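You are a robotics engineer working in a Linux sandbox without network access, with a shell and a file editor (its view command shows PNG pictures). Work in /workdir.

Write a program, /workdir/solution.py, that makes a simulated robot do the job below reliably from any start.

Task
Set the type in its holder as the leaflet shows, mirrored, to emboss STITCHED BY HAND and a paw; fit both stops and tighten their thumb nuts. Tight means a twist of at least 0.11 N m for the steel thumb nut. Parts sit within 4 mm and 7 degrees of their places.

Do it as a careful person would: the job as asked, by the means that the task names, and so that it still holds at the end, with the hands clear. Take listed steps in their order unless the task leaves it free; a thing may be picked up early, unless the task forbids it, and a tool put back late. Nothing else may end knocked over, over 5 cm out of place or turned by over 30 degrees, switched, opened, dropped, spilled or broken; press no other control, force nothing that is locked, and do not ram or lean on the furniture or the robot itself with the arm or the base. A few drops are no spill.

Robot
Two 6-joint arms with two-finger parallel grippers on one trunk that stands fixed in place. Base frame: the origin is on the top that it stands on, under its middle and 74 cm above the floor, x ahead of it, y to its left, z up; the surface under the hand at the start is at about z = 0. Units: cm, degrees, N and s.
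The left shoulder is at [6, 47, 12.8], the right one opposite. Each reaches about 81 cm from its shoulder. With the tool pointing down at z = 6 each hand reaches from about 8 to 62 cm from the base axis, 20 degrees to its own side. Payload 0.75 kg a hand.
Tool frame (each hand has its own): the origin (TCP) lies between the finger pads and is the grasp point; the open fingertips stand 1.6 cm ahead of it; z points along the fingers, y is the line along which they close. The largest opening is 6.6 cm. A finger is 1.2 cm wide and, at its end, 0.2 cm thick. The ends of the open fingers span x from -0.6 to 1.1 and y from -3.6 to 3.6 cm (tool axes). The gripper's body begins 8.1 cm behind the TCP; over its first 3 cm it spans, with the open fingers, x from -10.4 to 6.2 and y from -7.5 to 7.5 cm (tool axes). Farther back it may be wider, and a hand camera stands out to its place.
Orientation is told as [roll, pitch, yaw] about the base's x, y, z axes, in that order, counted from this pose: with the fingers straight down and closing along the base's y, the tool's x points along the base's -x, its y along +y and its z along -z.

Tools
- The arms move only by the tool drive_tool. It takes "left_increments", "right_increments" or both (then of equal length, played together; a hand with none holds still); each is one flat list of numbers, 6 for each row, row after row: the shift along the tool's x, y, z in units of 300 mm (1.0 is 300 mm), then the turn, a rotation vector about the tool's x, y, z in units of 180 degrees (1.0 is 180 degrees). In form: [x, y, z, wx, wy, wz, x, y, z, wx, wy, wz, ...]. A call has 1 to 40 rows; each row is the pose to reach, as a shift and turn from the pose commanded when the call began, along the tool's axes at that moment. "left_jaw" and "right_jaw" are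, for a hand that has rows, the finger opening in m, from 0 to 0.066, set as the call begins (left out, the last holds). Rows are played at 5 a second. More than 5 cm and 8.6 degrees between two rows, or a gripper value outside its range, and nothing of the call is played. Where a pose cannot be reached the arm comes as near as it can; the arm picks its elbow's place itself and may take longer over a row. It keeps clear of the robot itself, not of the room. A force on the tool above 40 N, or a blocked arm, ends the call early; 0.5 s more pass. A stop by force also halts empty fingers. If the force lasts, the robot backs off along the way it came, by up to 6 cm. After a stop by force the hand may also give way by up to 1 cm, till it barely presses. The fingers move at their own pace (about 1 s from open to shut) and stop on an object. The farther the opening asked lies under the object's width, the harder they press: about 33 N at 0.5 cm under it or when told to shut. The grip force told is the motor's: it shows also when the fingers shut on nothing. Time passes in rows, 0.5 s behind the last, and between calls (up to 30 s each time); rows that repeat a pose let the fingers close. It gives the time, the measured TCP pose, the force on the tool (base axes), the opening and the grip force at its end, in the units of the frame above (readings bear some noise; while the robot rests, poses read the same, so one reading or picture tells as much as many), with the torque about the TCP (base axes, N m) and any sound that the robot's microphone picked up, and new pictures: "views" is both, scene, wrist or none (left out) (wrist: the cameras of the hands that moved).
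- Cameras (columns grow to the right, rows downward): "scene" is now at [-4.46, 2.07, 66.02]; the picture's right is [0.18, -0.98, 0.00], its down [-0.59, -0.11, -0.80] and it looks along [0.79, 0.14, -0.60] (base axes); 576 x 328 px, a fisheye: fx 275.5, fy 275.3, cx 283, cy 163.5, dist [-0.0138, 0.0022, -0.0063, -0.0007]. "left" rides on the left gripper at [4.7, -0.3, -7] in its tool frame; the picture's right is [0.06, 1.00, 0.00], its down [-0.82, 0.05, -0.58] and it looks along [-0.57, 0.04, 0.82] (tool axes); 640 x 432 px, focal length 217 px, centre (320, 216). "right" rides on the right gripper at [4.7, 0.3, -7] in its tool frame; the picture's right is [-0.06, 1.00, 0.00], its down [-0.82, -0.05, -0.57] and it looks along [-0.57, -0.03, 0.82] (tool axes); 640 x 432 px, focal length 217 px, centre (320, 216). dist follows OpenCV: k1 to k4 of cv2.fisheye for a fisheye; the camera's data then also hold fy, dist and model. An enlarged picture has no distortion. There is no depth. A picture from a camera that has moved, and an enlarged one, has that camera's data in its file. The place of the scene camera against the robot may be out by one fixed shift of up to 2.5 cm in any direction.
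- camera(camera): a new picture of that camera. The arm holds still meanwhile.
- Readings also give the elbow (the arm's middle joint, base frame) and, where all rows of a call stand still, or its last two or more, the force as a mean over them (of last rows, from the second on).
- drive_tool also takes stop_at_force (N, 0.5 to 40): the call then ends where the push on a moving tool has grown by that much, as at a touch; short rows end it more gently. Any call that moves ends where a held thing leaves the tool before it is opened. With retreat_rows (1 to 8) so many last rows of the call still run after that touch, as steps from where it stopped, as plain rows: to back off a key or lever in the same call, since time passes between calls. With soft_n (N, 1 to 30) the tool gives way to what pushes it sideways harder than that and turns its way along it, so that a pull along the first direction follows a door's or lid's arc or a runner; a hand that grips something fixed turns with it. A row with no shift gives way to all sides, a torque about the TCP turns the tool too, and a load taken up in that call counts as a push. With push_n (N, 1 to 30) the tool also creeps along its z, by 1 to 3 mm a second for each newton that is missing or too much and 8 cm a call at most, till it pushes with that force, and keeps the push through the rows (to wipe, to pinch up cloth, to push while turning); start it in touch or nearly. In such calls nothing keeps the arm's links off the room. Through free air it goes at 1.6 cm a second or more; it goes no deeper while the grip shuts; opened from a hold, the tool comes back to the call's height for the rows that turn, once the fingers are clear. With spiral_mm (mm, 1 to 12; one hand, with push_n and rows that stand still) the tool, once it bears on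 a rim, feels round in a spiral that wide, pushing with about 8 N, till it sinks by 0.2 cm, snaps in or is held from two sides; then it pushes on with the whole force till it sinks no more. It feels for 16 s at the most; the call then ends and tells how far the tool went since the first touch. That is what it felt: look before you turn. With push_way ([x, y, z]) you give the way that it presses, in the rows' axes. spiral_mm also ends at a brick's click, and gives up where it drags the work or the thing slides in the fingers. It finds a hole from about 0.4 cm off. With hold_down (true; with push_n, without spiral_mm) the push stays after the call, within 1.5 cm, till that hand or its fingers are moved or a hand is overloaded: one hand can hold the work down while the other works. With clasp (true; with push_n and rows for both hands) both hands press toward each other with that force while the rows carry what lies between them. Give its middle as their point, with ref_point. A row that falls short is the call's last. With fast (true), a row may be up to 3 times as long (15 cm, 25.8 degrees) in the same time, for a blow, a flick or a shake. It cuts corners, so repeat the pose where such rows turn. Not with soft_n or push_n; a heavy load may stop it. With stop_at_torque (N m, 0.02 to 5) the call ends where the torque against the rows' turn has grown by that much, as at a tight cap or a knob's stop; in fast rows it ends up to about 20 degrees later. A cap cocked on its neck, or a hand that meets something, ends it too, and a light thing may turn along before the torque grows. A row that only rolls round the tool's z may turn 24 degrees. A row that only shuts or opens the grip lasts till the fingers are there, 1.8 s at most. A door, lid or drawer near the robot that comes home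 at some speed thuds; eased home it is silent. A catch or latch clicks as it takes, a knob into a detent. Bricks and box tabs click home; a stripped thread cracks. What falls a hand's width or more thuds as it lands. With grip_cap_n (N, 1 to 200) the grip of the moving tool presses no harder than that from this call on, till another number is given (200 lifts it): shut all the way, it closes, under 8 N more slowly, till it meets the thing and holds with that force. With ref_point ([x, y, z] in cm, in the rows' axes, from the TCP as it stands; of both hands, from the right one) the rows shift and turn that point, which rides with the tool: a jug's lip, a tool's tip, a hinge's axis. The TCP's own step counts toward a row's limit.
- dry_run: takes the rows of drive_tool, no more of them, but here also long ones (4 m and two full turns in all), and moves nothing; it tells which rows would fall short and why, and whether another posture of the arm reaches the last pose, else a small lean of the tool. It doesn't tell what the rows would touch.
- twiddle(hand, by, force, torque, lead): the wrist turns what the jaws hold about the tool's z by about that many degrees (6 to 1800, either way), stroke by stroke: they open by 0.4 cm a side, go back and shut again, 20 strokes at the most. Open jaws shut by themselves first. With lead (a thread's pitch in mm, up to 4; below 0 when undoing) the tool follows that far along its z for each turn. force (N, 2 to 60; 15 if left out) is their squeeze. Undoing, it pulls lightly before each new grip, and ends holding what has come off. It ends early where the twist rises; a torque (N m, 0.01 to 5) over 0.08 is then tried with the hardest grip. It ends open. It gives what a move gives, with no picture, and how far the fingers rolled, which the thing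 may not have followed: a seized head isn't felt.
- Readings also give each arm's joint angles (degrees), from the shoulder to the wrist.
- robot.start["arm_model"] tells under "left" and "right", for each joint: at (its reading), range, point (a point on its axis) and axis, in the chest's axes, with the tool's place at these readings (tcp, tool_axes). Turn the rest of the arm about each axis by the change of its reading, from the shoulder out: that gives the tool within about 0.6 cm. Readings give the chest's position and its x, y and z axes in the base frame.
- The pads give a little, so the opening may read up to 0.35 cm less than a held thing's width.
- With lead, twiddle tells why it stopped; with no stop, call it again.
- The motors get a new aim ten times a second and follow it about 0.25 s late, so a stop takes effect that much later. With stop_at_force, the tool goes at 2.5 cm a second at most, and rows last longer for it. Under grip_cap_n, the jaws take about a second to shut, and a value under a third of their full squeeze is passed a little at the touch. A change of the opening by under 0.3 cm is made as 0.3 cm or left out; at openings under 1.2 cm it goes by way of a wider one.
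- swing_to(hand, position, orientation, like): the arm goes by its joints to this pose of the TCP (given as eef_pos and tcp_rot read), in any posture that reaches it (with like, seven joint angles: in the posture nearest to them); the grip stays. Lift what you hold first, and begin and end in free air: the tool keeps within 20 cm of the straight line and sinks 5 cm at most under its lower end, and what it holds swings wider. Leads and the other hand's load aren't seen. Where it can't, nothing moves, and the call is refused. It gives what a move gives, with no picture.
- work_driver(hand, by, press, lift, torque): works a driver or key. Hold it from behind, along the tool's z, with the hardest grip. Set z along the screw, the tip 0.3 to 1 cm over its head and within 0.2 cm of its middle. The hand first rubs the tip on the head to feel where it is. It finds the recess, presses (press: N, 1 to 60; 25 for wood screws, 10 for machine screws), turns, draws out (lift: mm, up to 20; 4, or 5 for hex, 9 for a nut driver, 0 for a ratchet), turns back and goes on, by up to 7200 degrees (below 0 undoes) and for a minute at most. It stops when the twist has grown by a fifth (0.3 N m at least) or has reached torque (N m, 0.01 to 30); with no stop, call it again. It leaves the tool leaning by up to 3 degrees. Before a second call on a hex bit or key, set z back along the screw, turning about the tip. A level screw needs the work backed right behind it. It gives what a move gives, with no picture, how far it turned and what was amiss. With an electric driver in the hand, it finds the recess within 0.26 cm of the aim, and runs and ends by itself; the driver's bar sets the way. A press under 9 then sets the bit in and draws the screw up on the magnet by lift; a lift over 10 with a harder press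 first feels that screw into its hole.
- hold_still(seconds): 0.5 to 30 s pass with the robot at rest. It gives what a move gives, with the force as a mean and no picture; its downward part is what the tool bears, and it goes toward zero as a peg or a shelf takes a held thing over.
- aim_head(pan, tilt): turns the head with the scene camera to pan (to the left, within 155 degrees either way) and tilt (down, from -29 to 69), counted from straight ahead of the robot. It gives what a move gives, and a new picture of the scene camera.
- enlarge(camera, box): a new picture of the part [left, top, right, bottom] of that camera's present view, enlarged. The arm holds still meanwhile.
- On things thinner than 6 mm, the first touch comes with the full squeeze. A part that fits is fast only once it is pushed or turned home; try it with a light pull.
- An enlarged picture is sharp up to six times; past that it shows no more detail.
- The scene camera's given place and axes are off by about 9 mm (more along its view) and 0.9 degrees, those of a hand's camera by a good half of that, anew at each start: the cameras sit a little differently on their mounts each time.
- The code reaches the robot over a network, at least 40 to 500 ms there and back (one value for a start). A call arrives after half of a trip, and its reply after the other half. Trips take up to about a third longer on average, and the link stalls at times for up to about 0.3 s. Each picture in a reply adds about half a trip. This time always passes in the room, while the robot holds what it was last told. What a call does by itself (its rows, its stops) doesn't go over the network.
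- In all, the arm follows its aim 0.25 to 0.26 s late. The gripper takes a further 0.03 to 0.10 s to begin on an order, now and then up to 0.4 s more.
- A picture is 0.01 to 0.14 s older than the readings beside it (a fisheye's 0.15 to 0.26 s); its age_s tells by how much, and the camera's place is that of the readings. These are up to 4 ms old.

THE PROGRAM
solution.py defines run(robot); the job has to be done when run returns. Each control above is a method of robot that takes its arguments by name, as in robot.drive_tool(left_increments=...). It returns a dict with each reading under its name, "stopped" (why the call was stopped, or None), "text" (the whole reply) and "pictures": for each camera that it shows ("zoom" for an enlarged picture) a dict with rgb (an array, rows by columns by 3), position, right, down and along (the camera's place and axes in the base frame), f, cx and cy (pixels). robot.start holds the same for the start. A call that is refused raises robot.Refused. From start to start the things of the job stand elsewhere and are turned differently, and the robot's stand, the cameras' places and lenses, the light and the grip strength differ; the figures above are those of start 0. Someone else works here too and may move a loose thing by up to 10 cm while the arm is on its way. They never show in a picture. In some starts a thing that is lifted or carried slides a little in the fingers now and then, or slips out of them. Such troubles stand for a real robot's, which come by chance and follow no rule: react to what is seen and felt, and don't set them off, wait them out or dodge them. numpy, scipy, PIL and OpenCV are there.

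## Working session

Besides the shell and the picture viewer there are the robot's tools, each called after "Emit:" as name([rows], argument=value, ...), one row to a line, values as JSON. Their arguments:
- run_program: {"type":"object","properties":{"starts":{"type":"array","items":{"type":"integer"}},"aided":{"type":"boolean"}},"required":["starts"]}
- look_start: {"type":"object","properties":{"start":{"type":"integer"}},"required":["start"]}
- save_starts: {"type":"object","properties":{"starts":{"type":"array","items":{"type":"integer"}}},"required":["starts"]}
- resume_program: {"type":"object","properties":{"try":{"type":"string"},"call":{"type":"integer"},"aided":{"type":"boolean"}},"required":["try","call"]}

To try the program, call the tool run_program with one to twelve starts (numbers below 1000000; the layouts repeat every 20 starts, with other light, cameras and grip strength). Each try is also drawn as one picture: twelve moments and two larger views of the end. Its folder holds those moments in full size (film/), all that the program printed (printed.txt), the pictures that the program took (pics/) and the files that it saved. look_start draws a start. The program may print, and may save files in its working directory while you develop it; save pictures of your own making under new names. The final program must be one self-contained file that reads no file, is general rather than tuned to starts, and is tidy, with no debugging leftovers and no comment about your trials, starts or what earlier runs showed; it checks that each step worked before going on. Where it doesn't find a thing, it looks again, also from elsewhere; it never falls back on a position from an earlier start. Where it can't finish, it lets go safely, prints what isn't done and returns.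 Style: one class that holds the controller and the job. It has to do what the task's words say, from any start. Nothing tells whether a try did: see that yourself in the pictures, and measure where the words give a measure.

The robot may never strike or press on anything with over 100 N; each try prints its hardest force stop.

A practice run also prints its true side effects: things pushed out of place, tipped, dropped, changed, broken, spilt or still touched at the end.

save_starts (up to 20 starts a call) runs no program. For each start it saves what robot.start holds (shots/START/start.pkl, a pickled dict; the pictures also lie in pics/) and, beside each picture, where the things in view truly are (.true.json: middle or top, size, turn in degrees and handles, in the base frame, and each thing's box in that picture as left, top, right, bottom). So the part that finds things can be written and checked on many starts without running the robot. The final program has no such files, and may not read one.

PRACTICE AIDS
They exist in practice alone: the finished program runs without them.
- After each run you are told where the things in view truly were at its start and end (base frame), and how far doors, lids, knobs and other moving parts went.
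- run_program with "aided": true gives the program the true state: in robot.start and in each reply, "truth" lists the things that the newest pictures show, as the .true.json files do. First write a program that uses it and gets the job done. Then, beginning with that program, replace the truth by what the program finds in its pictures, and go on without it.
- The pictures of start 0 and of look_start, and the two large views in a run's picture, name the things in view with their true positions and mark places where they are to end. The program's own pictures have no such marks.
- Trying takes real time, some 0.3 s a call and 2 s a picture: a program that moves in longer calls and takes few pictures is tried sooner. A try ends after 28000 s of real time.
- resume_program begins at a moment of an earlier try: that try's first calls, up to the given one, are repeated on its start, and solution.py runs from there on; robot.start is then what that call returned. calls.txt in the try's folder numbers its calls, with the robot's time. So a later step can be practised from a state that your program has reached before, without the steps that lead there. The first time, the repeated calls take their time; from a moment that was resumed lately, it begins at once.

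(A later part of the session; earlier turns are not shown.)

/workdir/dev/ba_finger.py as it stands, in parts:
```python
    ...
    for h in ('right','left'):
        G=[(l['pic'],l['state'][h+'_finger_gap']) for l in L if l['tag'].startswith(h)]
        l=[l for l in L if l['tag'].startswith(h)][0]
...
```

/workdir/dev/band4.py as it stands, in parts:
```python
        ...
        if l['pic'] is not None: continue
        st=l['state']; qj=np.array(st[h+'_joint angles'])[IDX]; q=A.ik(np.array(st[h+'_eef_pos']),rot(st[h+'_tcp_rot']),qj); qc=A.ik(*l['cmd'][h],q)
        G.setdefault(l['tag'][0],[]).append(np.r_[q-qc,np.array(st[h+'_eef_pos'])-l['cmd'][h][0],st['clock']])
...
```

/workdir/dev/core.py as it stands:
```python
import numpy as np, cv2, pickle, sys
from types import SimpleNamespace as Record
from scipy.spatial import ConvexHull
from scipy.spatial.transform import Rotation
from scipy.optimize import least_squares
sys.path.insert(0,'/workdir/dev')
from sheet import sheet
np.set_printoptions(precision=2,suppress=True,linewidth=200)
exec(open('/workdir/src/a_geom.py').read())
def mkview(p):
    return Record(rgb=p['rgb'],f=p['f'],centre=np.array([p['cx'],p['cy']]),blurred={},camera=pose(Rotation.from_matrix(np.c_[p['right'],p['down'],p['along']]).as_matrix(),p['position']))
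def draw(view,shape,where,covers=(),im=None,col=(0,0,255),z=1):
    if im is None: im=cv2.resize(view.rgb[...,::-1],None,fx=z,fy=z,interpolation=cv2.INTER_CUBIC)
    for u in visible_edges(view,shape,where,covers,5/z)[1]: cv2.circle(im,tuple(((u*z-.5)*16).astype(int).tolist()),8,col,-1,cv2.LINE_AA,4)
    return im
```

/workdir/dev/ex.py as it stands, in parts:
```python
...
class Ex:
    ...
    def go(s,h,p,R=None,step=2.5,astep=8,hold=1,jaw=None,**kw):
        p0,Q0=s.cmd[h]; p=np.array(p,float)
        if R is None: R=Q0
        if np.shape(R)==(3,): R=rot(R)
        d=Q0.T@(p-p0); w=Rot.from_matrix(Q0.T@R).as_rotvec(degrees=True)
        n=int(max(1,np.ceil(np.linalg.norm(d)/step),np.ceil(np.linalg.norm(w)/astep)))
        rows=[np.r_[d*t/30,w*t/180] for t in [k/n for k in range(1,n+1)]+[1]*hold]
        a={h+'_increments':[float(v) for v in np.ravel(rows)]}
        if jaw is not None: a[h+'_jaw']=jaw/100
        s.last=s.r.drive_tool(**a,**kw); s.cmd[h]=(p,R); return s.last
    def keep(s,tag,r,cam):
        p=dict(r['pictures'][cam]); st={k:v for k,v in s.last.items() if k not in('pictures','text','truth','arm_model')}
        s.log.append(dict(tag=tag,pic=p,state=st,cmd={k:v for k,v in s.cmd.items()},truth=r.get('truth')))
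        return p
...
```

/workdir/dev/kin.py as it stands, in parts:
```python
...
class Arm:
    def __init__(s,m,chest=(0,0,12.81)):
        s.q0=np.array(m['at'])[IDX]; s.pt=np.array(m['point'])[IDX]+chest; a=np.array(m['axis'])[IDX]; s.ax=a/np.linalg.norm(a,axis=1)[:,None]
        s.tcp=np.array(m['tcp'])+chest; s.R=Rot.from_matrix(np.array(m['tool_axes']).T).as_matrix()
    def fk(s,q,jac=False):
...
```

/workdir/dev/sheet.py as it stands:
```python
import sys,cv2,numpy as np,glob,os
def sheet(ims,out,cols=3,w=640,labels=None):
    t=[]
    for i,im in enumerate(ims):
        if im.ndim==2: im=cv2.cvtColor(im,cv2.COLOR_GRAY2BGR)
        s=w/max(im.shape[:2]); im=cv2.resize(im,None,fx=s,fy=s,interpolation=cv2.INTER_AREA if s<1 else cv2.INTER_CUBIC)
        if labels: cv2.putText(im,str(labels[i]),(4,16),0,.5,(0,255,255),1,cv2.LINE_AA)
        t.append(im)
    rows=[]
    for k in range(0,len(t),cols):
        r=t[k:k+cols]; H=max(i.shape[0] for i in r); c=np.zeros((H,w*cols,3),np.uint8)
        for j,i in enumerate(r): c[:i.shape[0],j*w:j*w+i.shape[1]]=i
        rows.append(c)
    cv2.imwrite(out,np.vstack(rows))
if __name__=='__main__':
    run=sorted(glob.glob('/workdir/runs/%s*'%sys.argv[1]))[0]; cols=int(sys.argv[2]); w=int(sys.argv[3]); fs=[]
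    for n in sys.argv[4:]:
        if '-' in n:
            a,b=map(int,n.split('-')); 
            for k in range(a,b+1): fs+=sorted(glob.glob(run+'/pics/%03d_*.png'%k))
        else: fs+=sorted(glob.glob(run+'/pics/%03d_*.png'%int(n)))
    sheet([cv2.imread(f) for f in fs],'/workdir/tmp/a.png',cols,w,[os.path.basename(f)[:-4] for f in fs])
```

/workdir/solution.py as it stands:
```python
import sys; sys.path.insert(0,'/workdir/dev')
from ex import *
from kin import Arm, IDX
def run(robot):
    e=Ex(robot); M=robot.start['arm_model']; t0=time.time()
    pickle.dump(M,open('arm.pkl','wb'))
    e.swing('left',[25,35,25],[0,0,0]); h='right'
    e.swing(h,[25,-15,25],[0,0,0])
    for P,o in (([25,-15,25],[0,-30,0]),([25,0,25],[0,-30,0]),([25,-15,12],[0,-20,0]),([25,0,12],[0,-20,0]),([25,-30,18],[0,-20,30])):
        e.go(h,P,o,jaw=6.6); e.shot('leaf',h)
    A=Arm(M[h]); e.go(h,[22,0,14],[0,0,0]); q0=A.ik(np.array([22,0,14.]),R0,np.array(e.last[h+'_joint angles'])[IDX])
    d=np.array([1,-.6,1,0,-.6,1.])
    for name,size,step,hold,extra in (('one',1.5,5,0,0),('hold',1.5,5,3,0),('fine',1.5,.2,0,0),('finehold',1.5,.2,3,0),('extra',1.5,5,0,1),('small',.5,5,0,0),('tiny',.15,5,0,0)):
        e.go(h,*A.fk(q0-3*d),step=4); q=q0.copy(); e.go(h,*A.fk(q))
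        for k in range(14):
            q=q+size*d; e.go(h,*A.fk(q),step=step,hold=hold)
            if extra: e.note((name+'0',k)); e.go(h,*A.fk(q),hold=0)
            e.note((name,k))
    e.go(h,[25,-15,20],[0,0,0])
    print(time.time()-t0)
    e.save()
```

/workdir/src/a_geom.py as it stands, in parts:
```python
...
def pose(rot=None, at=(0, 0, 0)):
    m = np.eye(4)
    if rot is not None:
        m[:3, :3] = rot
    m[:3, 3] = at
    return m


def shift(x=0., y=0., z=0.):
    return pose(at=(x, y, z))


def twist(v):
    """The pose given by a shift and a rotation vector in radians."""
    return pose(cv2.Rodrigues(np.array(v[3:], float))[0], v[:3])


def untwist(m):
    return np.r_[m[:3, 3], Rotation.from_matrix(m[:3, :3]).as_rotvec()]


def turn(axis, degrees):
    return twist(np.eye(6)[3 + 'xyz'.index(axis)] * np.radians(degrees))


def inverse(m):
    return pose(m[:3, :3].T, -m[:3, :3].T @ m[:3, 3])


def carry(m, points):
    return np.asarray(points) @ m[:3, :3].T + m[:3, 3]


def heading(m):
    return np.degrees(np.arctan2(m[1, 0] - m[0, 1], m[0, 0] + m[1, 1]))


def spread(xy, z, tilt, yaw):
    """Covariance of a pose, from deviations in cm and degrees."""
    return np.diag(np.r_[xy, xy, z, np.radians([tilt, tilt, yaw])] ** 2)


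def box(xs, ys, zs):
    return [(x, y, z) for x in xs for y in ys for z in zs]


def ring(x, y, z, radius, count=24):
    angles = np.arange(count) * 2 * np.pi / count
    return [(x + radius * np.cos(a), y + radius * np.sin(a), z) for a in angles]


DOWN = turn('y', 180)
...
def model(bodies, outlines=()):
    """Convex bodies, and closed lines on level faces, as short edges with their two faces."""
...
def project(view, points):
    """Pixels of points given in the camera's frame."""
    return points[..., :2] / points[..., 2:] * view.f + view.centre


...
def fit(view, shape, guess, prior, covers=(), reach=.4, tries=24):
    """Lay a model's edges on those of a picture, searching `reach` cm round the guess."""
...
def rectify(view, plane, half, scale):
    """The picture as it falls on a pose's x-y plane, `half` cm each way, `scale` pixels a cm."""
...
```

```bash
cd /workdir; cat > src/_head.py <<'E'
"""Set STITCHED / BY HAND and a paw in the type holder, fit both stops and tighten their nuts.

Lengths are in cm and angles in degrees. A pose is a 4 x 4 matrix. A part's own frame has its
origin on its foot and z up; set in the holder, its x points to the end wall and y up the letters.
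"""
from types import SimpleNamespace as Record

import cv2
import numpy as np
from scipy.optimize import least_squares
from scipy.spatial import ConvexHull
from scipy.spatial.transform import Rotation
E
cat > src/b_models.py <<'E'


# ---------------------------------------------------------------- the things of the job

ROWS = ((2.2, ('S', 'T', 'I', 'T', 'C', 'H', 'E', 'D')),
        (-2.2, ('B', 'Y', 'space', 'H', 'A', 'N', 'D', 'paw')))
WIDTHS = dict(S=1.5, T=1.5, I=1.0, C=1.6, H=1.6, E=1.4, D=1.6, B=1.4, Y=1.5, A=1.6, N=1.6,
              paw=1.6, space=.8)
# The mirrored letters as they stand on the type, in tenths of a mm; a bar parts two outlines.
LETTERS = dict(
    S='-33,-72 -53,-57 -61,-38 -61,-24 -56,-10 -37,7 6,18 17,23 24,30 25,41 17,50 -1,53 -21,48 '
      '-30,34 -57,39 -54,51 -43,65 -28,73 -3,76 30,71 47,58 53,47 54,25 41,4 26,-5 -21,-18 '
      '-29,-25 -31,-34 -27,-45 -12,-51 9,-51 19,-48 28,-40 33,-30 60,-35 58,-47 45,-63 27,-73 0,-76',
    T='-14,-75 -14,51 -60,51 -60,75 60,75 60,51 14,51 14,-75',
    I='-16,-75 -16,75 16,75 16,-75',
    C='-23,-73 -49,-58 -64,-33 -40,-23 -31,-39 -18,-48 -3,-51 18,-45 29,-33 36,-12 36,11 31,31 '
      '20,45 -3,52 -22,47 -38,28 -63,35 -52,56 -36,69 -16,75 10,75 36,66 52,51 60,37 65,15 '
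      '65,-14 57,-41 37,-64 13,-74',
    H='-65,-75 -65,75 -33,75 -33,15 33,15 33,75 65,75 65,-75 33,-75 33,-11 -33,-11 -33,-75',
    E='-55,-75 -55,-51 27,-51 27,-12 -45,-12 -45,12 27,12 27,50 -51,50 -51,75 55,75 55,-75',
    D='-36,-63 -56,-40 -64,-16 -64,19 -52,47 -34,64 -15,72 2,75 65,75 65,-75 -5,-75 | '
      '-5,-49 10,-51 34,-51 34,50 5,50 -10,46 -25,34 -34,5 -31,-21 -21,-39',
    B='-37,-68 -50,-55 -56,-36 -54,-18 -42,-2 -28,4 -39,12 -46,22 -48,46 -34,68 -15,75 55,75 '
      '55,-75 -13,-75 | -19,23 -4,15 29,15 29,52 -3,52 -19,45 -22,33 | '
      '-25,-44 -7,-51 29,-51 29,-8 -2,-8 -20,-12 -29,-27',
    Y='-14,-75 -14,-14 -60,75 -31,75 0,13 31,75 60,75 14,-14 14,-75',
    A='-65,-75 -17,75 17,75 65,-75 37,-75 24,-37 -24,-37 -37,-75 | 18,-12 0,49 -18,-12',
    N='-65,-75 -65,75 -37,75 -37,-38 28,75 65,75 65,-75 37,-75 37,38 -28,-75')
PAW = ((0, -.3, .39), (-.2, .5, .17), (.2, .5, .17), (-.51, .15, .16), (.51, .15, .16))
SHOULDER, FACE, SPACE_TOP, STOP_TOP, NUT_TOP = 2.15, 2.3, 1.9, 1.0, 1.2
BED, RAIL_TOP, WALL, STUD, STUD_TOP = .8, 1.6, 8.14, -7.19, 2.7
BOARD_TOP = .8
TIP = 1.6


def slug(width, height):
    """The body of a piece of type, with its bevelled foot."""
    x = width / 2
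    return box((-x, x), (-1, 1), (.15, height)) + box((.1 - x, x - .1), (-.9, .9), (0,))


def glyph(kind):
    if kind == 'paw':
        return [np.array(ring(x, y, FACE, radius, 12)) for x, y, radius in PAW]
    return [np.array([[*map(int, point.split(',')), 100 * FACE] for point in line.split()]) / 100
            for line in LETTERS[kind].split('|')]


def part_models():
    shapes = {kind: model([slug(WIDTHS[kind], SHOULDER)], [(line, 1) for line in glyph(kind)])
              for kind in [*LETTERS, 'paw']}
    shapes.update({width: model([slug(width, SHOULDER)]) for width in (1.0, 1.4, 1.5, 1.6)})
    shapes['space'] = model([slug(WIDTHS['space'], SPACE_TOP)])
    side = [(-.99, .52), (-.93, .74), (-.77, .9), (-.55, .96), (3.31, .96), (3.38, .89)]
    shapes['stop'] = model([[(x, k * y, z) for x, y in side for k in (-1, 1) for z in (0, STOP_TOP)]],
                           [(ring(0, 0, STOP_TOP, .345, 16), 1)])
    shapes['nut'] = model([ring(0, 0, .1, 1.) + ring(0, 0, NUT_TOP - .1, 1.)],
                          [(ring(0, 0, NUT_TOP, radius), 1) for radius in (.93, .43)])
    return shapes


def holder_model():
    length, width = 9.33, 4.58
    bodies = [box((-length, length), (-width, width), (0, BED)),
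              box((WALL, length), (-width, width), (BED, RAIL_TOP))]
    for a, b in ((-width, -3.24), (-1.16, 1.16), (3.24, width)):
        bodies.append(box((-4.5, WALL), (a, b), (BED, RAIL_TOP - .2))
                      + box((-4.5, WALL), (a + .11, b - .11), (RAIL_TOP,)))
    for y, _ in ROWS:
        bodies.append(ring(STUD, y, BED, .3, 16) + ring(STUD, y, STUD_TOP - .09, .3, 16)
                      + ring(STUD, y, STUD_TOP, .21, 16))
    return model(bodies)


def finger_section(gap, rise, side):
    """The corners of a finger's cross-section, `rise` above its tip, in the tool's frame."""
    return box((-.25 - .363 * rise, .75 + .187 * rise),
               (side * (gap / 2 + .1 * rise), side * (gap / 2 + .157 + .468 * rise)), (TIP - rise,))


def finger_model(gap):
    """Both fingers; only the edges near their tips are straight enough to be fitted."""
    shape = model([finger_section(gap, 0, side) + finger_section(gap, 7, side) for side in (-1, 1)])
    tips = shape.start[:, 2] + shape.run[:, 2] / 2 > TIP - 3
    shape.start, shape.run, shape.faces = shape.start[tips], shape.run[tips], shape.faces[tips]
    shape.sharp = np.zeros(tips.sum(), bool)
    return shape


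PARTS = part_models()
HOLDER = holder_model()
E
cat > src/c_arm.py <<'E'


JOINTS = [0, 1, 3, 4, 5, 6]


class Typesetter:
    """The controller of both arms, what their cameras have seen, and the job."""

    def __init__(self, robot):
        self.robot = robot
        self.arms = [self.make_arm('left', 1), self.make_arm('right', -1)]
        self.take(robot.start)
        self.holder = None
        self.sightings = []

    # ------------------------------------------------------------ kinematics

    def make_arm(self, name, side):
        start = self.robot.start
        spec, picture = start['arm_model'][name], start['pictures'][name]
        chest = np.array(start['chest position'])
        axes = np.array(spec['axis'])[JOINTS]
        camera = Rotation.from_matrix(np.c_[picture['right'], picture['down'], picture['along']])
        return Record(
            name=name, side=side, rest=np.array(spec['at'])[JOINTS],
            limits=np.array(spec['range'])[JOINTS].T,
            points=np.array(spec['point'])[JOINTS] + chest,
            axes=axes / np.linalg.norm(axes, axis=1)[:, None],
            tool=pose(Rotation.from_matrix(np.transpose(spec['tool_axes'])).as_matrix(),
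                      spec['tcp'] + chest),
            lens=Record(f=picture['f'], centre=np.array([picture['cx'], picture['cy']]),
                        size=np.array(picture['rgb'].shape[1::-1])),
            mount=inverse(self.read_pose(start, name)) @ pose(camera.as_matrix(), picture['position']),
            zero=np.zeros(6), way=np.ones(6), bias=np.zeros(6), slack=np.ones(6),
            aim=None, in_step=False, jaw=6.6)

    @staticmethod
    def read_pose(reply, name):
        rot = Rotation.from_euler('xyz', reply[name + '_tcp_rot'], degrees=True).as_matrix()
        return pose(rot, reply[name + '_eef_pos']) @ DOWN

    @staticmethod
    def forward(arm, angles):
        """The tool's pose at these joint angles, and its motion for a degree of each joint."""
        chain, axes, points = np.eye(4), [], []
        for axis, point, angle in zip(arm.axes, arm.points, np.radians(angles - arm.rest)):
            axes.append(chain[:3, :3] @ axis)
            points.append(carry(chain, point))
            rot = cv2.Rodrigues(axis * angle)[0]
            chain = chain @ pose(rot, point - rot @ point)
        tool = chain @ arm.tool
        return tool, np.radians(np.c_[np.cross(axes, tool[:3, 3] - points), axes].T)

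    def solve(self, arm, goal, angles):
        """Joint angles near the given ones that bring the tool to the goal, or None."""
        for _ in range(25):
            tool, motion = self.forward(arm, angles)
            miss = np.r_[goal[:3, 3] - tool[:3, 3], untwist(goal @ inverse(tool))[3:]]
            if np.abs(miss).max() < 2e-4:
                return angles
            step = np.linalg.lstsq(motion, miss, rcond=1e-9)[0]
            angles = angles + step * min(1, 20 / np.abs(step).max())
        return None

    def posture(self, arm, goal):
        """The elbow-up joint angles for a pose, well inside the joints' ranges, or None."""
        wrist = carry(goal, (0, 0, -20)) - arm.points[1]
        if not 15 < np.linalg.norm(wrist) < 60.2:
            return None
        waist = -np.degrees(np.arctan2(wrist[1], wrist[0]))
        roll = (waist + heading(goal @ DOWN) + 180) % 360 - 180
        angles = self.solve(arm, goal, np.array([waist, 10, 90, 0, 80, roll]))
        if angles is None:
            return None
        angles[5] = (angles[5] + 180) % 360 - 180
        inside = (angles - arm.zero > arm.limits[0] + 5) & (angles - arm.zero < arm.limits[1] - 5)
        return angles if inside.all() and angles[4] > 15 else None

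    def take(self, reply):
        """Note where a reply says that the arms are."""
        for arm in self.arms:
            rounded = np.array(reply[arm.name + '_joint angles'])[JOINTS]
            exact = self.solve(arm, self.read_pose(reply, arm.name), rounded)
            arm.read = exact if exact is not None and np.abs(exact - rounded).max() < .5 else rounded
            arm.gap = reply[arm.name + '_finger_gap']
        return reply

    def tool(self, arm):
        return self.forward(arm, arm.read + arm.zero)[0]

    # ------------------------------------------------------------ motion

    def lag(self, arm, angles):
        """How far each joint rests from its command: sag under gravity, and friction's dead band."""
        tool = self.forward(arm, angles)[0]
        out = np.linalg.norm((carry(tool, (0, 0, -15)) - arm.points[1])[:2])
        sag = np.array([0, .029 * out, .3, 0, 0, 0])
        band = np.array([.18, .3 + .018 * out, .48, .2, .32, .2])
        return sag + arm.bias - arm.way * band * arm.slack

    def swing(self, arm, angles):
        """Go through free air by an absolute command, after which the commanded pose is known."""
        aim = angles - arm.zero
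        goal = self.forward(arm, aim)[0] @ DOWN
        self.take(self.robot.swing_to(
            hand=arm.name, position=goal[:3, 3].tolist(), like=np.insert(aim, 2, 0).tolist(),
            orientation=Rotation.from_matrix(goal[:3, :3]).as_euler('xyz', degrees=True).tolist()))
        arm.aim, arm.in_step, arm.bias = aim, True, np.zeros(6)

    def line(self, arm, angles, goal, pace):
        """Joint angles, row by row, that ease the tool along a straight line to the goal."""
        end = self.posture(arm, goal)
        if end is None:
            raise Setback('a pose is out of reach')
        start = self.forward(arm, angles)[0]
        length = max(np.linalg.norm(goal[:3, 3] - start[:3, 3]) / pace,
                     np.abs(end - angles).max() / (2 * pace + 2))
        count = int(np.ceil(length + min(length, 1)))
        steps = np.minimum(np.minimum(np.arange(count) + 1, count - np.arange(count)), 2)
        path = []
        for part in np.cumsum(steps)[:-1] / steps.sum():
            guess = angles + part * (end - angles)
            between = self.forward(arm, guess)[0]
            between[:3, 3] = start[:3, 3] + part * (goal[:3, 3] - start[:3, 3])
            exact = self.solve(arm, between, guess)
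            path.append(guess if exact is None else exact)
        return path + [end]

    def move(self, arm, *goals, pace=3.8, jaw=None, touching=False):
        """Lead the tool through these poses, commanding each joint across its dead band."""
        first = last = arm.read + arm.zero
        path = [first]
        for goal in goals:
            path += self.line(arm, path[-1], goal, pace)
        aims = [arm.aim]
        for angles in path[1:]:
            turning = np.abs(angles - last) > .04
            arm.way = np.where(turning, np.sign(angles - last), arm.way)
            last = np.where(turning, angles, last)
            aim = angles - arm.zero - self.lag(arm, angles)
            row = untwist(inverse(self.forward(arm, aims[-1])[0]) @ self.forward(arm, aim)[0])
            pieces = int(max(np.linalg.norm(row[:3]) / 4.8, np.linalg.norm(row[3:]) / .145)) + 1
            aims += list(np.linspace(aims[-1], aim, pieces + 1)[1:])
        self.play(arm, aims[1:], jaw)
        if not touching:
            miss = np.clip(arm.read + arm.zero - path[-1], -.6, .6) * (np.abs(path[-1] - first) > .25)
            arm.bias += .5 * miss
            arm.slack = np.clip(arm.slack - .1 * miss * arm.way, .6, 1.5)

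    def play(self, arm, aims, jaw=None, **options):
        """Send joint commands as rows of the tool."""
        if jaw is not None:
            arm.jaw = jaw
        for k in range(0, len(aims), 40):
            origin = inverse(self.forward(arm, arm.aim)[0])
            rows = [untwist(origin @ self.forward(arm, aim)[0]) / np.repeat([30, np.pi], 3)
                    for aim in aims[k:k + 40]]
            reply = self.take(self.robot.drive_tool(**options, **{
                arm.name + '_increments': np.ravel(rows).tolist(), arm.name + '_jaw': arm.jaw / 100}))
            arm.aim = aims[k:k + 40][-1]
            if reply['stopped']:
                arm.aim, arm.in_step = arm.read.copy(), False
                raise Setback('the %s arm was stopped: %s' % (arm.name, reply['stopped']))

    def set_jaw(self, arm, opening, **options):
        self.play(arm, [arm.aim], opening, **options)

    def settle(self, arm, goal, tolerance, tries=2):
        """Move again while the tool rests farther than this from its goal."""
        for _ in range(tries):
            if np.linalg.norm((self.tool(arm) - goal)[:3, 3]) > tolerance:
                self.move(arm, goal)

    # ------------------------------------------------------------ pictures

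    def camera(self, arm):
        return self.tool(arm) @ arm.mount

    def picture(self, arm, middle=None, zoom=1.):
        """A picture of the hand's camera, enlarged round a pixel if one is given."""
        if middle is None or zoom < 1.15:
            taken = self.robot.camera(camera=arm.name)['pictures'][arm.name]
        else:
            half = arm.lens.size / 2 / min(zoom, 6)
            middle = np.clip(middle, half, arm.lens.size - half)
            taken = self.robot.enlarge(
                camera=arm.name, box=[int(round(v)) for v in (*(middle - half), *(middle + half))])
            taken = taken['pictures']['zoom']
        return Record(rgb=taken['rgb'], f=taken['f'], centre=np.array([taken['cx'], taken['cy']]),
                      camera=self.camera(arm), arm=arm, blurred={})

    def close_up(self, arm, point, span):
        """A picture that shows about `span` cm round a point."""
        local = carry(inverse(self.camera(arm)), point)
        pixels = span * arm.lens.f * np.linalg.norm(local) / local[2] ** 2
        return self.picture(arm, project(arm.lens, local), arm.lens.size[1] / pixels)

    def overlook(self, arm, point, height, yaw=0., back=0.):
        """A reachable tool pose whose camera sees the point from this height, clear of the fingers."""
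        inward = (arm.points[1] - point) * [1, 1, 0]
        inward /= np.linalg.norm(inward)
        for extra in range(0, 30, 3):
            eye = point + [0, 0, height] + (back + extra) * inward
            hand = turn('z', yaw) @ DOWN
            ray, want = hand[:3, :3] @ [-.17, 0, .985], (point - eye) / np.linalg.norm(point - eye)
            hand = twist(np.r_[0, 0, 0, np.cross(ray, want)]) @ hand
            hand[:3, 3] = eye - hand[:3, :3] @ arm.mount[:3, 3]
            if self.posture(arm, hand) is not None and self.clearance(arm, hand, 6.6) > 1.5:
                return hand
        raise Setback('there is no way to look at %s' % np.round(point))

    # ------------------------------------------------------------ calibration

    def calibrate_mount(self, arm):
        """Find where the camera truly sits on the hand from the outlines of the fingers."""
        prior = np.diag([.5, .5, .7, .01, .01, .01]) ** 2
        hand = inverse(arm.mount)
        lever = np.eye(6)
        lever[:3, :3] = lever[3:, 3:] = arm.mount[:3, :3]
        lever[:3, 3:] = np.cross(arm.mount[:3, 3], arm.mount[:3, :3].T).T
        prior = lever @ prior @ lever.T
        for jaw, zoom, reach in ((6.6, 1, 1.2), (6.6, 2, .3), (4.2, 3, .2), (2.2, 3, .2), (3.2, 2, .1)):
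            if jaw != arm.jaw:
                self.set_jaw(arm, jaw)
                self.take(self.robot.hold_still(seconds=.5))
            view = self.picture(arm, (320, 216), zoom)
            view.camera = np.eye(4)
            view.rgb = np.minimum(view.rgb, 110)
            found = fit(view, finger_model(arm.gap), hand, prior, reach=reach, tries=80)
            hand, prior = found.pose, 1.5 * found.cov
        arm.mount = inverse(hand)

    def adjust_zeros(self):
        """Find the joints' zero errors that best explain all sightings of the holder."""
        def misses(x):
            zeros, holder = {'left': x[:6], 'right': x[6:12]}, shift(*x[12:14]) @ turn('z', x[14])
            out = [x[:12] / 2]
            for arm, read, seen, weight in self.sightings:
                camera = self.forward(arm, read + zeros[arm.name])[0] @ arm.mount
                out.append(weight @ untwist(inverse(camera @ seen) @ holder))
            return np.concatenate(out)

        x = np.r_[self.arms[0].zero, self.arms[1].zero, self.holder[:2, 3], heading(self.holder)]
        result = least_squares(misses, x, loss='soft_l1', f_scale=2, max_nfev=12)
        self.arms[0].zero, self.arms[1].zero = result.x[:6], result.x[6:12]
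        self.holder = shift(*result.x[12:14]) @ turn('z', result.x[14])
E
cat > src/x_survey.py <<'E'

    def clearance(self, arm, hand, gap):
        P=carry(hand,box((-10.4,6.2),(-7.5,7.5),(-8,-12)))
        return min(P[:,2].min(),(50+.3*P[:,2]-P[:,0]).min())

    def fingers(self, arm):
        return [(finger_model(arm.gap), self.tool(arm))]

    def find_holder(self, arm):
        view = self.picture(arm)
        middle = np.array([34., 0, 1.3])
        flat = np.log(rectify(view, shift(*middle), (24, 24), 3) + np.float32(25))
        blue = flat[..., 2] - flat[..., 1]
        lit = flat.max(2) > np.log(80)
        steel = (lit & (blue > np.median(blue[lit]) + .09)).astype(np.float32)
        best = []
        for yaw in range(0, 180, 6):
            kernel = np.zeros((81, 81), np.float32)
            for size, value in (((23, 13.4), -1), ((18.8, 9.2), 1)):
                cv2.fillConvexPoly(kernel, cv2.boxPoints(((40, 40), np.multiply(size, 3), yaw)).round().astype(np.int32), value)
            _, score, _, at = cv2.minMaxLoc(cv2.filter2D(steel, -1, kernel))
            best.append((score, yaw, at))
        _, yaw, at = max(best)
        guess = shift(*(middle[:2] + (np.array(at) - 71.5) / 3))
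        view = self.close_up(arm, guess[:3, 3], 24)
        fits = [fit(view, HOLDER, guess @ turn('z', yaw + k), spread(1., 1., 3, 4), self.fingers(arm), 1.5, 150) for k in (0, 180)]
        print('holder',[round(f.cover,2) for f in fits])
        return max(fits, key=lambda f: f.support).pose

    def calibrate(self, arm):
        self.swing(arm, self.posture(arm, shift(32, 4 * arm.side, 20) @ turn('y', -8) @ DOWN))
        self.calibrate_mount(arm)
        self.set_jaw(arm, 6.6)
        found = self.find_holder(arm)
        self.holder = shift(*found[:2, 3]) @ turn('z', heading(found))
        loose = spread(1., 1., 3, 4)
        for k, (height, yaw, back) in enumerate(((24, 0, 0), (15, -60, 0), (15, 60, 0), (17, 0, 14), (30, 40, 18), (17, -40, 9))):
            self.move(arm, self.overlook(arm, self.holder[:3, 3] + [0, 0, 1], height, yaw, back))
            view = self.close_up(arm, self.holder[:3, 3], 19)
            found = fit(view, HOLDER, self.holder, loose if k<3 else loose/9, self.fingers(arm), 1.5 if k<3 else .6, 150)
            found = fit(view, HOLDER, found.pose, loose, self.fingers(arm), .15)
            print('cal',arm.name,round(found.cover,2),found.pose[:3,3].round(2),round(heading(found.pose),1),(found.pose[:2,2]*57.3).round(1))
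            if found.cover > .4:
                weight = np.linalg.cholesky(np.linalg.inv(4*found.cov + spread(.06, .06, .12, .12))).T
                self.sightings.append((arm, arm.read, inverse(view.camera) @ found.pose, weight))
                self.adjust_zeros()
        print(arm.zero.round(2), self.holder[:2,3].round(2), round(heading(self.holder),2))

    def work(self):
        left, right = self.arms
        for arm in self.arms:
            self.swing(arm, self.posture(arm, shift(26, 38 * arm.side, 22) @ DOWN))
        for arm in self.arms:
            self.calibrate(arm)
            for x, y in ((30.5, 16), (42, 16), (43, 38), (30.5, 38)):
                self.move(arm, shift(x, y * arm.side, 23) @ DOWN)
                self.tag = 'wide'; self.picture(arm)
                self.tag = 'station'; view = self.picture(arm, (320, 0), 2.3)
                for t in self.truth:
                    c = np.array(t['centre']); u = project(view, carry(inverse(view.camera), c))
                    if (u > 30).all() and (u < [610, 400]).all() and t['name'] != 'type holder' and (t['tilt'] > 3 or t['name'][0] == 's' or np.random.rand() < .3):
                        self.tag = t; self.close_up(arm, c, 6)
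            self.tag = None
            self.move(arm, shift(26, 38 * arm.side, 22) @ DOWN)


class Setback(Exception):
    pass
E
cat > dev/harness.py <<'E'


import pickle, time
class Dev(Typesetter):
    tag = None
    def __init__(s, robot):
        s.log = []; s.moves = []; s.truth = robot.start.get('truth'); super().__init__(robot)
    def picture(s, arm, middle=None, zoom=1.):
        v = super().picture(arm, middle, zoom)
        s.log.append(dict(tag=s.tag, jpg=cv2.imencode('.jpg', v.rgb, [1, 97])[1], f=v.f, centre=v.centre, camera=v.camera, arm=arm.name, read=arm.read, gap=arm.gap, tool=s.tool(arm)))
        return v
    def move(s, arm, *goals, **kw):
        super().move(arm, *goals, **kw); s.moves.append((arm.name, (s.tool(arm) - goals[-1])[:3, 3], arm.bias.copy(), arm.slack.copy()))
def run(robot):
    t0 = time.time(); d = Dev(robot)
    try: d.work()
    finally:
        pickle.dump(dict(log=d.log, moves=d.moves, arms=d.arms, holder=d.holder, truth=d.truth, sightings=d.sightings), open('log.pkl', 'wb')); print('real', round(time.time() - t0), 'cpu', round(time.process_time()))
E
cat src/_head.py src/a_geom.py src/b_models.py src/c_arm.py src/x_survey.py dev/harness.py > solution.py; python3 - <<'E'
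import pickle,sys,numpy as np; sys.path.insert(0,'/workdir')
import solution as S
class R: start=pickle.load(open('/workdir/shots/3/start.pkl','rb'))
t=S.Typesetter(R)
for a in t.arms:
    print(a.read, a.mount.round(2))
    for yaw in (0,60,-120,170): print(t.posture(a,S.shift(32,4*a.side,20)@S.turn('z',yaw)@S.DOWN))
    print(t.overlook(a,np.array([36,-7,1.]),24,0,0).round(2))
E
```

```text
[ 5.56632180e+01  3.83631372e+01  3.50734787e+01 -3.26462157e-02
  1.07391524e+02  5.55029074e+01] [[ 0.06 -0.82 -0.57  4.76]
 [ 1.    0.05  0.03 -0.38]
 [ 0.   -0.58  0.82 -7.12]
 [ 0.    0.    0.    1.  ]]
[5.88208269e+01 3.11756389e+01 5.00109825e+01 3.66646571e-02
 9.88358644e+01 5.87779629e+01]
[5.88226542e+01 3.11640156e+01 5.00306948e+01 3.73778526e-02
 9.87815944e+01 1.18779881e+02]
[ 5.88285874e+01  3.11838499e+01  4.99970540e+01 -4.42806155e-02
  9.88403532e+01 -6.12267085e+01]
[ 5.88302281e+01  3.11700904e+01  5.00203908e+01 -3.87873382e-02
  9.87780745e+01 -1.31224199e+02]
[[-1.000e+00  5.000e-02  0.000e+00  3.641e+01]
 [ 5.000e-02  9.500e-01 -3.000e-01 -1.130e+00]
 [-2.000e-02 -3.000e-01 -9.500e-01  1.817e+01]
 [ 0.000e+00  0.000e+00  0.000e+00  1.000e+00]]
[ 4.88770328e+01 -4.86897567e+00  7.75998065e+01  3.22497992e-03
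  1.07800909e+02  4.87295336e+01] [[-0.06 -0.82 -0.57  4.84]
 [ 1.   -0.05 -0.04  0.25]
 [ 0.   -0.57  0.82 -7.06]
 [ 0.    0.    0.    1.  ]]
[5.88141433e+01 3.11208377e+01 5.01037338e+01 4.63638092e-02
 9.88020795e+01 5.87745177e+01]
[ 5.88164438e+01  3.11190029e+01  5.01068335e+01  5.64572700e-03
  9.88232715e+01 -1.22940113e+00]
None
[ 5.88156087e+01  3.11089850e+01  5.01238219e+01 -3.72493592e-02
  9.87538301e+01 -1.11236767e+02]
[[-0.99  0.   -0.17 39.57]
 [ 0.    1.    0.   -7.25]
 [ 0.17  0.   -0.99 17.23]
 [ 0.    0.    0.    1.  ]]
```

```bash
cd /workdir; python3 - <<'E'
import re
s=open('src/c_arm.py').read()
s=s.replace("""        waist = -np.degrees(np.arctan2(wrist[1], wrist[0]))
        roll = (waist + heading(goal @ DOWN) + 180) % 360 - 180
""","""        waist = -arm.side * np.degrees(np.arctan2(wrist[1], wrist[0]))
        roll = waist + arm.side * heading(goal @ DOWN)
""")
open('src/c_arm.py','w').write(s)
E
cat src/_head.py src/a_geom.py src/b_models.py src/c_arm.py src/x_survey.py dev/harness.py > solution.py
```

```text
(no output)
```

Emit:
run_program(starts=[10,3], aided=true)

```text
start 10: the program ran to its end; ended at 105 s after 92 calls; force stops 0; side effects: none; picture: runs/010_start10/film.png
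truly, at the start (base frame, cm): type holder middle [37.5, 3.4, 1.4], turned 176.0 degrees; letter s block middle [47.2, -43.3, 0.8], turned 27.0 degrees; letter t block middle [36.0, 25.2, 2.0], turned -163.0 degrees; letter i block middle [27.2, -23.4, 2.0], turned -163.0 degrees; letter t block middle [37.2, 36.1, 2.0], turned -112.0 degrees; letter c block middle [31.6, 16.2, 2.0], turned -70.0 degrees; letter h block middle [31.2, -40.5, 2.0], turned -106.0 degrees; letter e block middle [42.2, 39.2, 0.7], turned 99.0 degrees; letter d block middle [26.9, -17.6, 2.0], turned 66.0 degrees; letter b block middle [38.7, -30.1, 2.0], turned -50.0 degrees; letter y block middle [32.7, 32.7, 2.0], turned 45.0 degrees; space block middle [26.6, 36.5, 1.7], turned 175.0 degrees; letter h block middle [30.8, -34.0, 2.0], turned -10.0 degrees; letter a block middle [36.9, -38.2, 2.0], turned -9.0 degrees; letter n block middle [48.7, 22.2, 1.0], turned 88.0 degrees; letter d block middle [44.2, -31.9, 2.0], turned -11.0 degrees
truly, at the end (base frame, cm): type holder middle [37.5, 3.4, 1.4], turned 176.0 degrees; letter s block middle [47.2, -43.3, 0.8], turned 27.0 degrees; letter t block middle [36.0, 25.2, 2.0], turned -163.0 degrees; letter i block middle [27.2, -23.4, 2.0], turned -163.0 degrees; letter t block middle [37.2, 36.1, 2.0], turned -112.0 degrees; letter c block middle [31.6, 16.2, 2.0], turned -70.0 degrees; letter h block middle [31.2, -40.5, 2.0], turned -106.0 degrees; letter e block middle [42.2, 39.2, 0.7], turned 99.0 degrees; letter d block middle [26.9, -17.6, 2.0], turned 66.0 degrees; letter b block middle [38.7, -30.1, 2.0], turned -50.0 degrees; letter y block middle [32.7, 32.7, 2.0], turned 45.0 degrees; space block middle [26.6, 36.5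, 1.7], turned 175.0 degrees; letter h block middle [30.8, -34.0, 2.0], turned -10.0 degrees; letter a block middle [36.9, -38.2, 2.0], turned -9.0 degrees; letter n block middle [48.7, 22.2, 1.0], turned 88.0 degrees; letter d block middle [44.2, -31.9, 2.0], turned -11.0 degrees
holder [np.float64(0.5), np.float64(0.69)]
cal left 0.81 [37.85  4.   -0.31] 179.8 [ 0.3 -1.6]
cal left 0.71 [37.71  2.94  0.18] 179.7 [-0.7 -0.1]
cal left 0.8 [37.32  3.16 -0.04] 177.6 [ 0.8 -0.1]
cal left 0.67 [37.76  2.79  0.13] 176.1 [0.5 0.4]
cal left 0.69 [37.37  3.12 -0.07] 176.0 [-0.8  0.6]
cal left 0.67 [37.42  2.72 -0.31] 176.5 [0.3 3.1]
[ 0.   -0.05 -0.08  1.37 -0.83 -3.83] [37.48  3.02] 175.91
holder [np.float64(0.65), np.float64(0.47)]
cal right 0.79 [37.05  3.63  0.4 ] 171.7 [ 3.  -2.1]
cal right 0.81 [37.19  3.05  0.12] 175.9 [0.  0.7]
cal right 0.76 [ 3.757e+01  3.300e+00 -1.000e-02] 176.0 [ 0.  -0.4]
cal right 0.69 [37.57  2.89 -0.08] 176.2 [ 0.6 -0.1]
cal right 0.77 [37.62  3.22  0.05] 176.2 [ 0.1 -0.3]
cal right 0.66 [3.74e+01 2.99e+00 3.00e-02] 176.4 [0.  0.1]
[ 1.01  0.32 -0.33 -2.86  0.17 -4.23] [37.55  3.06] 176.18
real 73 cpu 5

start 3: the program ran to its end; ended at 110 s after 90 calls; force stops 0; side effects: none; picture: runs/010_start3/film.png
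truly, at the start (base frame, cm): type holder middle [36.6, -7.7, 1.4], turned 105.0 degrees; letter s block middle [45.7, -39.1, 2.0], turned -74.0 degrees; letter t block middle [42.5, 12.1, 2.0], turned -166.0 degrees; letter i block middle [30.2, -26.2, 2.0], turned 21.0 degrees; letter t block middle [33.4, 5.7, 0.8], turned -79.0 degrees; letter c block middle [39.5, 25.8, 2.0], turned 73.0 degrees; letter h block middle [39.8, -18.3, 1.0], turned 11.0 degrees; letter e block middle [28.9, 34.8, 1.0], turned -23.0 degrees; letter d block middle [26.1, -25.4, 2.0], turned 60.0 degrees; letter b block middle [37.9, -34.3, 2.0], turned -115.0 degrees; letter y block middle [42.1, 31.1, 2.0], turned -16.0 degrees; space block middle [30.9, 15.5, 1.7], turned -16.0 degrees; letter h block middle [38.5, -48.7, 1.0], turned -169.0 degrees; letter a block middle [34.3, -35.9, 2.0], turned -96.0 degrees; letter n block middle [28.6, 19.7, 2.0], turned 72.0 degrees; letter d block middle [31.5, -31.3, 2.0], turned -139.0 degrees
truly, at the end (base frame, cm): type holder middle [36.6, -7.7, 1.4], turned 105.0 degrees; letter s block middle [45.7, -39.1, 2.0], turned -74.0 degrees; letter t block middle [42.5, 12.1, 2.0], turned -166.0 degrees; letter i block middle [30.2, -26.2, 2.0], turned 21.0 degrees; letter t block middle [33.4, 5.7, 0.8], turned -79.0 degrees; letter c block middle [39.5, 25.8, 2.0], turned 73.0 degrees; letter h block middle [39.8, -18.3, 1.0], turned 11.0 degrees; letter e block middle [28.9, 34.8, 1.0], turned -23.0 degrees; letter d block middle [26.1, -25.4, 2.0], turned 60.0 degrees; letter b block middle [37.9, -34.3, 2.0], turned -115.0 degrees; letter y block middle [42.1, 31.1, 2.0], turned -16.0 degrees; space block middle [30.9, 15.5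, 1.7], turned -16.0 degrees; letter h block middle [38.5, -48.7, 1.0], turned -169.0 degrees; letter a block middle [34.3, -35.9, 2.0], turned -96.0 degrees; letter n block middle [28.6, 19.7, 2.0], turned 72.0 degrees; letter d block middle [31.5, -31.3, 2.0], turned -139.0 degrees
holder [np.float64(0.58), np.float64(0.41)]
cal left 0.72 [37.18 -7.35 -0.62] 103.5 [-2.1 -1.4]
cal left 0.64 [36.67 -8.15  0.21] 103.3 [-2.1 -0.3]
cal left 0.73 [ 3.57e+01 -8.00e+00  3.00e-02] 103.7 [ 0.3 -0. ]
cal left 0.59 [ 3.582e+01 -8.010e+00  3.000e-02] 104.0 [-0.  0.]
cal left 0.63 [35.82 -8.12 -0.07] 104.3 [-0.   0.4]
cal left 0.66 [36.02 -8.14  0.04] 104.9 [-0.5  0. ]
[-0.   -0.55  0.5   1.97 -0.02  1.39] [35.98 -8.07] 104.52
holder [np.float64(0.63), np.float64(0.51)]
cal right 0.77 [36.64 -7.31  0.04] 105.7 [-0.  -1.1]
cal right 0.82 [36.42 -7.81  0.05] 105.3 [ 0.1 -0.3]
cal right 0.76 [36.44 -7.77 -0.04] 104.8 [ 0.4 -0.1]
cal right 0.64 [36.48 -7.8  -0.04] 105.1 [ 0.2 -0. ]
cal right 0.67 [36.43 -7.73 -0.05] 105.0 [ 0.  -0.4]
cal right 0.62 [36.49 -7.76  0.06] 105.5 [ 0.1 -0.3]
[ 0.07  0.11 -0.06 -0.56  0.63  0.69] [36.53 -7.77] 105.13
real 77 cpu 5
```

```bash
cd /workdir/dev; cat >> core.py <<'E'
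exec(open('/workdir/src/b_models.py').read())
import glob
def load(run):
    D=pickle.load(open(sorted(glob.glob('/workdir/runs/%s*'%run))[0]+'/log.pkl','rb'))
    for l in D['log']:
        l['view']=Record(rgb=cv2.imdecode(l['jpg'],1),f=l['f'],centre=l['centre'],camera=l['camera'],blurred={})
    return D
E
cat > c1.py <<'E'
from core import *
ims=[]
for run in ('010_start10','010_start3'):
    D=load(run); A={a.name:a for a in D['arms']}
    print(np.array([m[1] for m in D['moves']]).round(2).T); print([(a.bias.round(2),a.slack.round(2)) for a in D['arms']])
    for n in ('left','right'):
        L=[l for l in D['log'] if l['arm']==n]
        for l in (L[3],):
            v=l['view']; v.camera=A[n].mount; ims.append(draw(v,finger_model(l['gap']),np.eye(4)))
        if run=='010_start10':
            for l,s in list(zip(L[7:13],[s for s in D['sightings'] if s[0].name==n]))[1::2]:
                v=l['view']; ims.append(draw(v,HOLDER,v.camera@s[2],[(finger_model(6.6),l['tool'])]))
    if run=='010_start3': ims+=[l['view'].rgb[...,::-1] for l in D['log'] if l['tag']=='wide'][:2]
sheet(ims,'../tmp/a.png',4,490)
E
python3 c1.py
```

```text
[[-0.1  -0.05  0.17 -0.04  0.05 -0.27  0.15 -0.13  0.02  0.12  0.02 -0.01 -0.05 -0.02  0.03  0.03 -0.08  0.03 -0.21  0.14  0.1  -0.08]
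 [-0.09  0.09 -0.03  0.06  0.22 -0.01 -0.08 -0.07 -0.1  -0.14 -0.   -0.12 -0.01  0.16 -0.15 -0.11 -0.06  0.04 -0.02 -0.05 -0.    0.09]
 [ 0.08 -0.15  0.1   0.    0.2  -0.02  0.12 -0.17  0.04  0.09  0.01 -0.   -0.26 -0.09 -0.03  0.07  0.01  0.04 -0.05  0.12  0.14 -0.02]]
[(array([ 0.1 , -0.1 ,  0.11, -0.04, -0.14,  0.1 ]), array([0.95, 0.98, 0.99, 0.94, 0.86, 1.16])), (array([ 0.1 , -0.09,  0.  ,  0.06, -0.05,  0.04]), array([0.98, 0.99, 0.93, 1.01, 0.94, 1.02]))]
[[-0.03 -0.07 -0.2   0.15  0.1  -0.   -0.01  0.08 -0.04  0.03  0.07  0.05 -0.03 -0.05  0.06 -0.07 -0.03 -0.02 -0.06 -0.   -0.    0.1 ]
 [ 0.14  0.13  0.14 -0.16 -0.04  0.01 -0.06  0.06 -0.09 -0.04 -0.01 -0.16  0.04  0.01 -0.05  0.02  0.01 -0.06 -0.09  0.14 -0.02 -0.05]
 [-0.04 -0.45 -0.44  0.28  0.28  0.02 -0.06  0.07  0.06  0.12  0.02 -0.07 -0.17 -0.14  0.06  0.01 -0.1  -0.09  0.04  0.06  0.03  0.08]]
[(array([-0.08, -0.04,  0.05, -0.05, -0.07,  0.03]), array([1.05, 1.04, 1.02, 1.02, 0.85, 1.06])), (array([-0.15, -0.11,  0.06,  0.02,  0.06, -0.25]), array([1.02, 1.06, 1.17, 1.06, 1.08, 1.  ]))]
```

View /workdir/tmp/a.png

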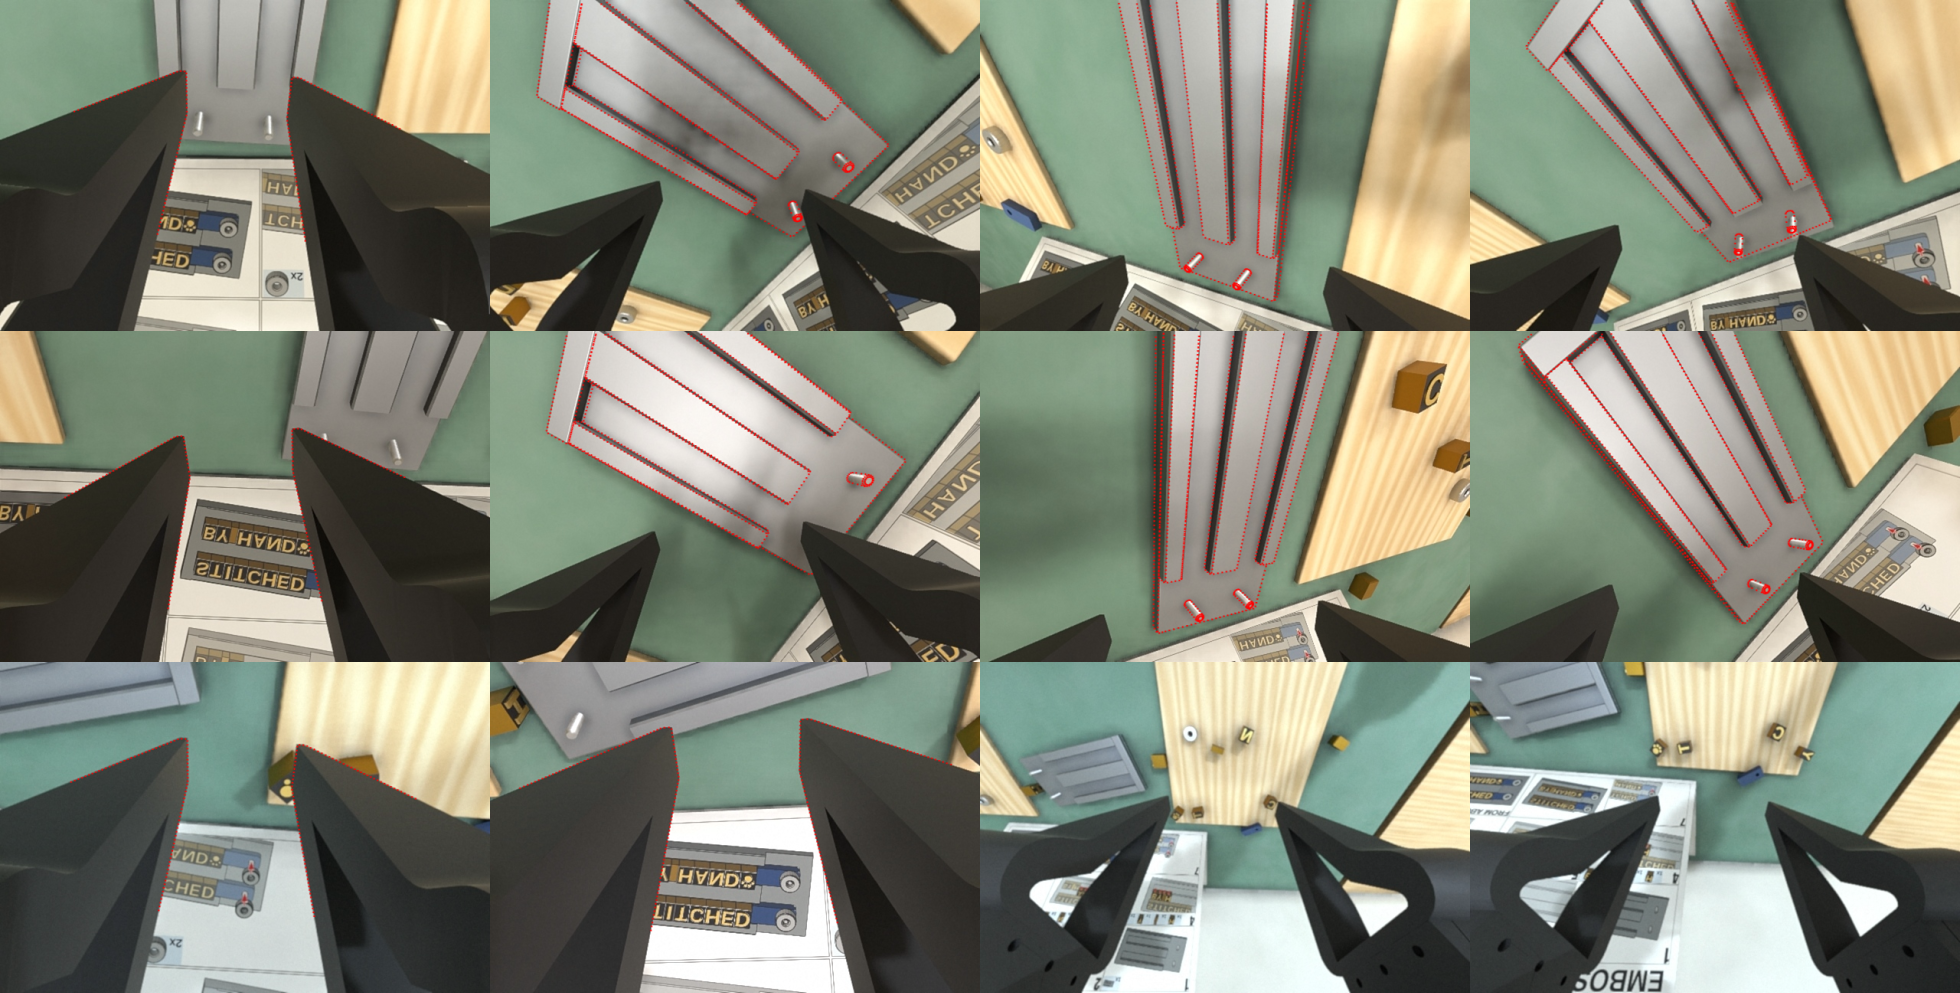

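```bash
cd /workdir/dev; cat > c2.py <<'E'
from core import *
ims=[]
def chroma(rgb):
    L=np.log(cv2.GaussianBlur(rgb,(0,0),1.2)+np.float32(12)); a=L[...,0]-L[...,1]; b=L[...,2]-L[...,1]; return a,b,L
for run in ('010_start10','010_start3'):
    D=load(run); V=[l['view'] for l in D['log'] if l['tag']=='station']
    for v in (V[0],V[1],V[6]):
        a,b,L=chroma(v.rgb); ims.append(v.rgb[...,::-1]); mb=np.median(b)
        ims.append(cv2.applyColorMap(np.clip(160+(b-mb)*220,0,255).astype(np.uint8),cv2.COLORMAP_TURBO))
sheet(ims,'../tmp/a.png',4,490)
E
python3 c2.py
```

```text
(no output)
```

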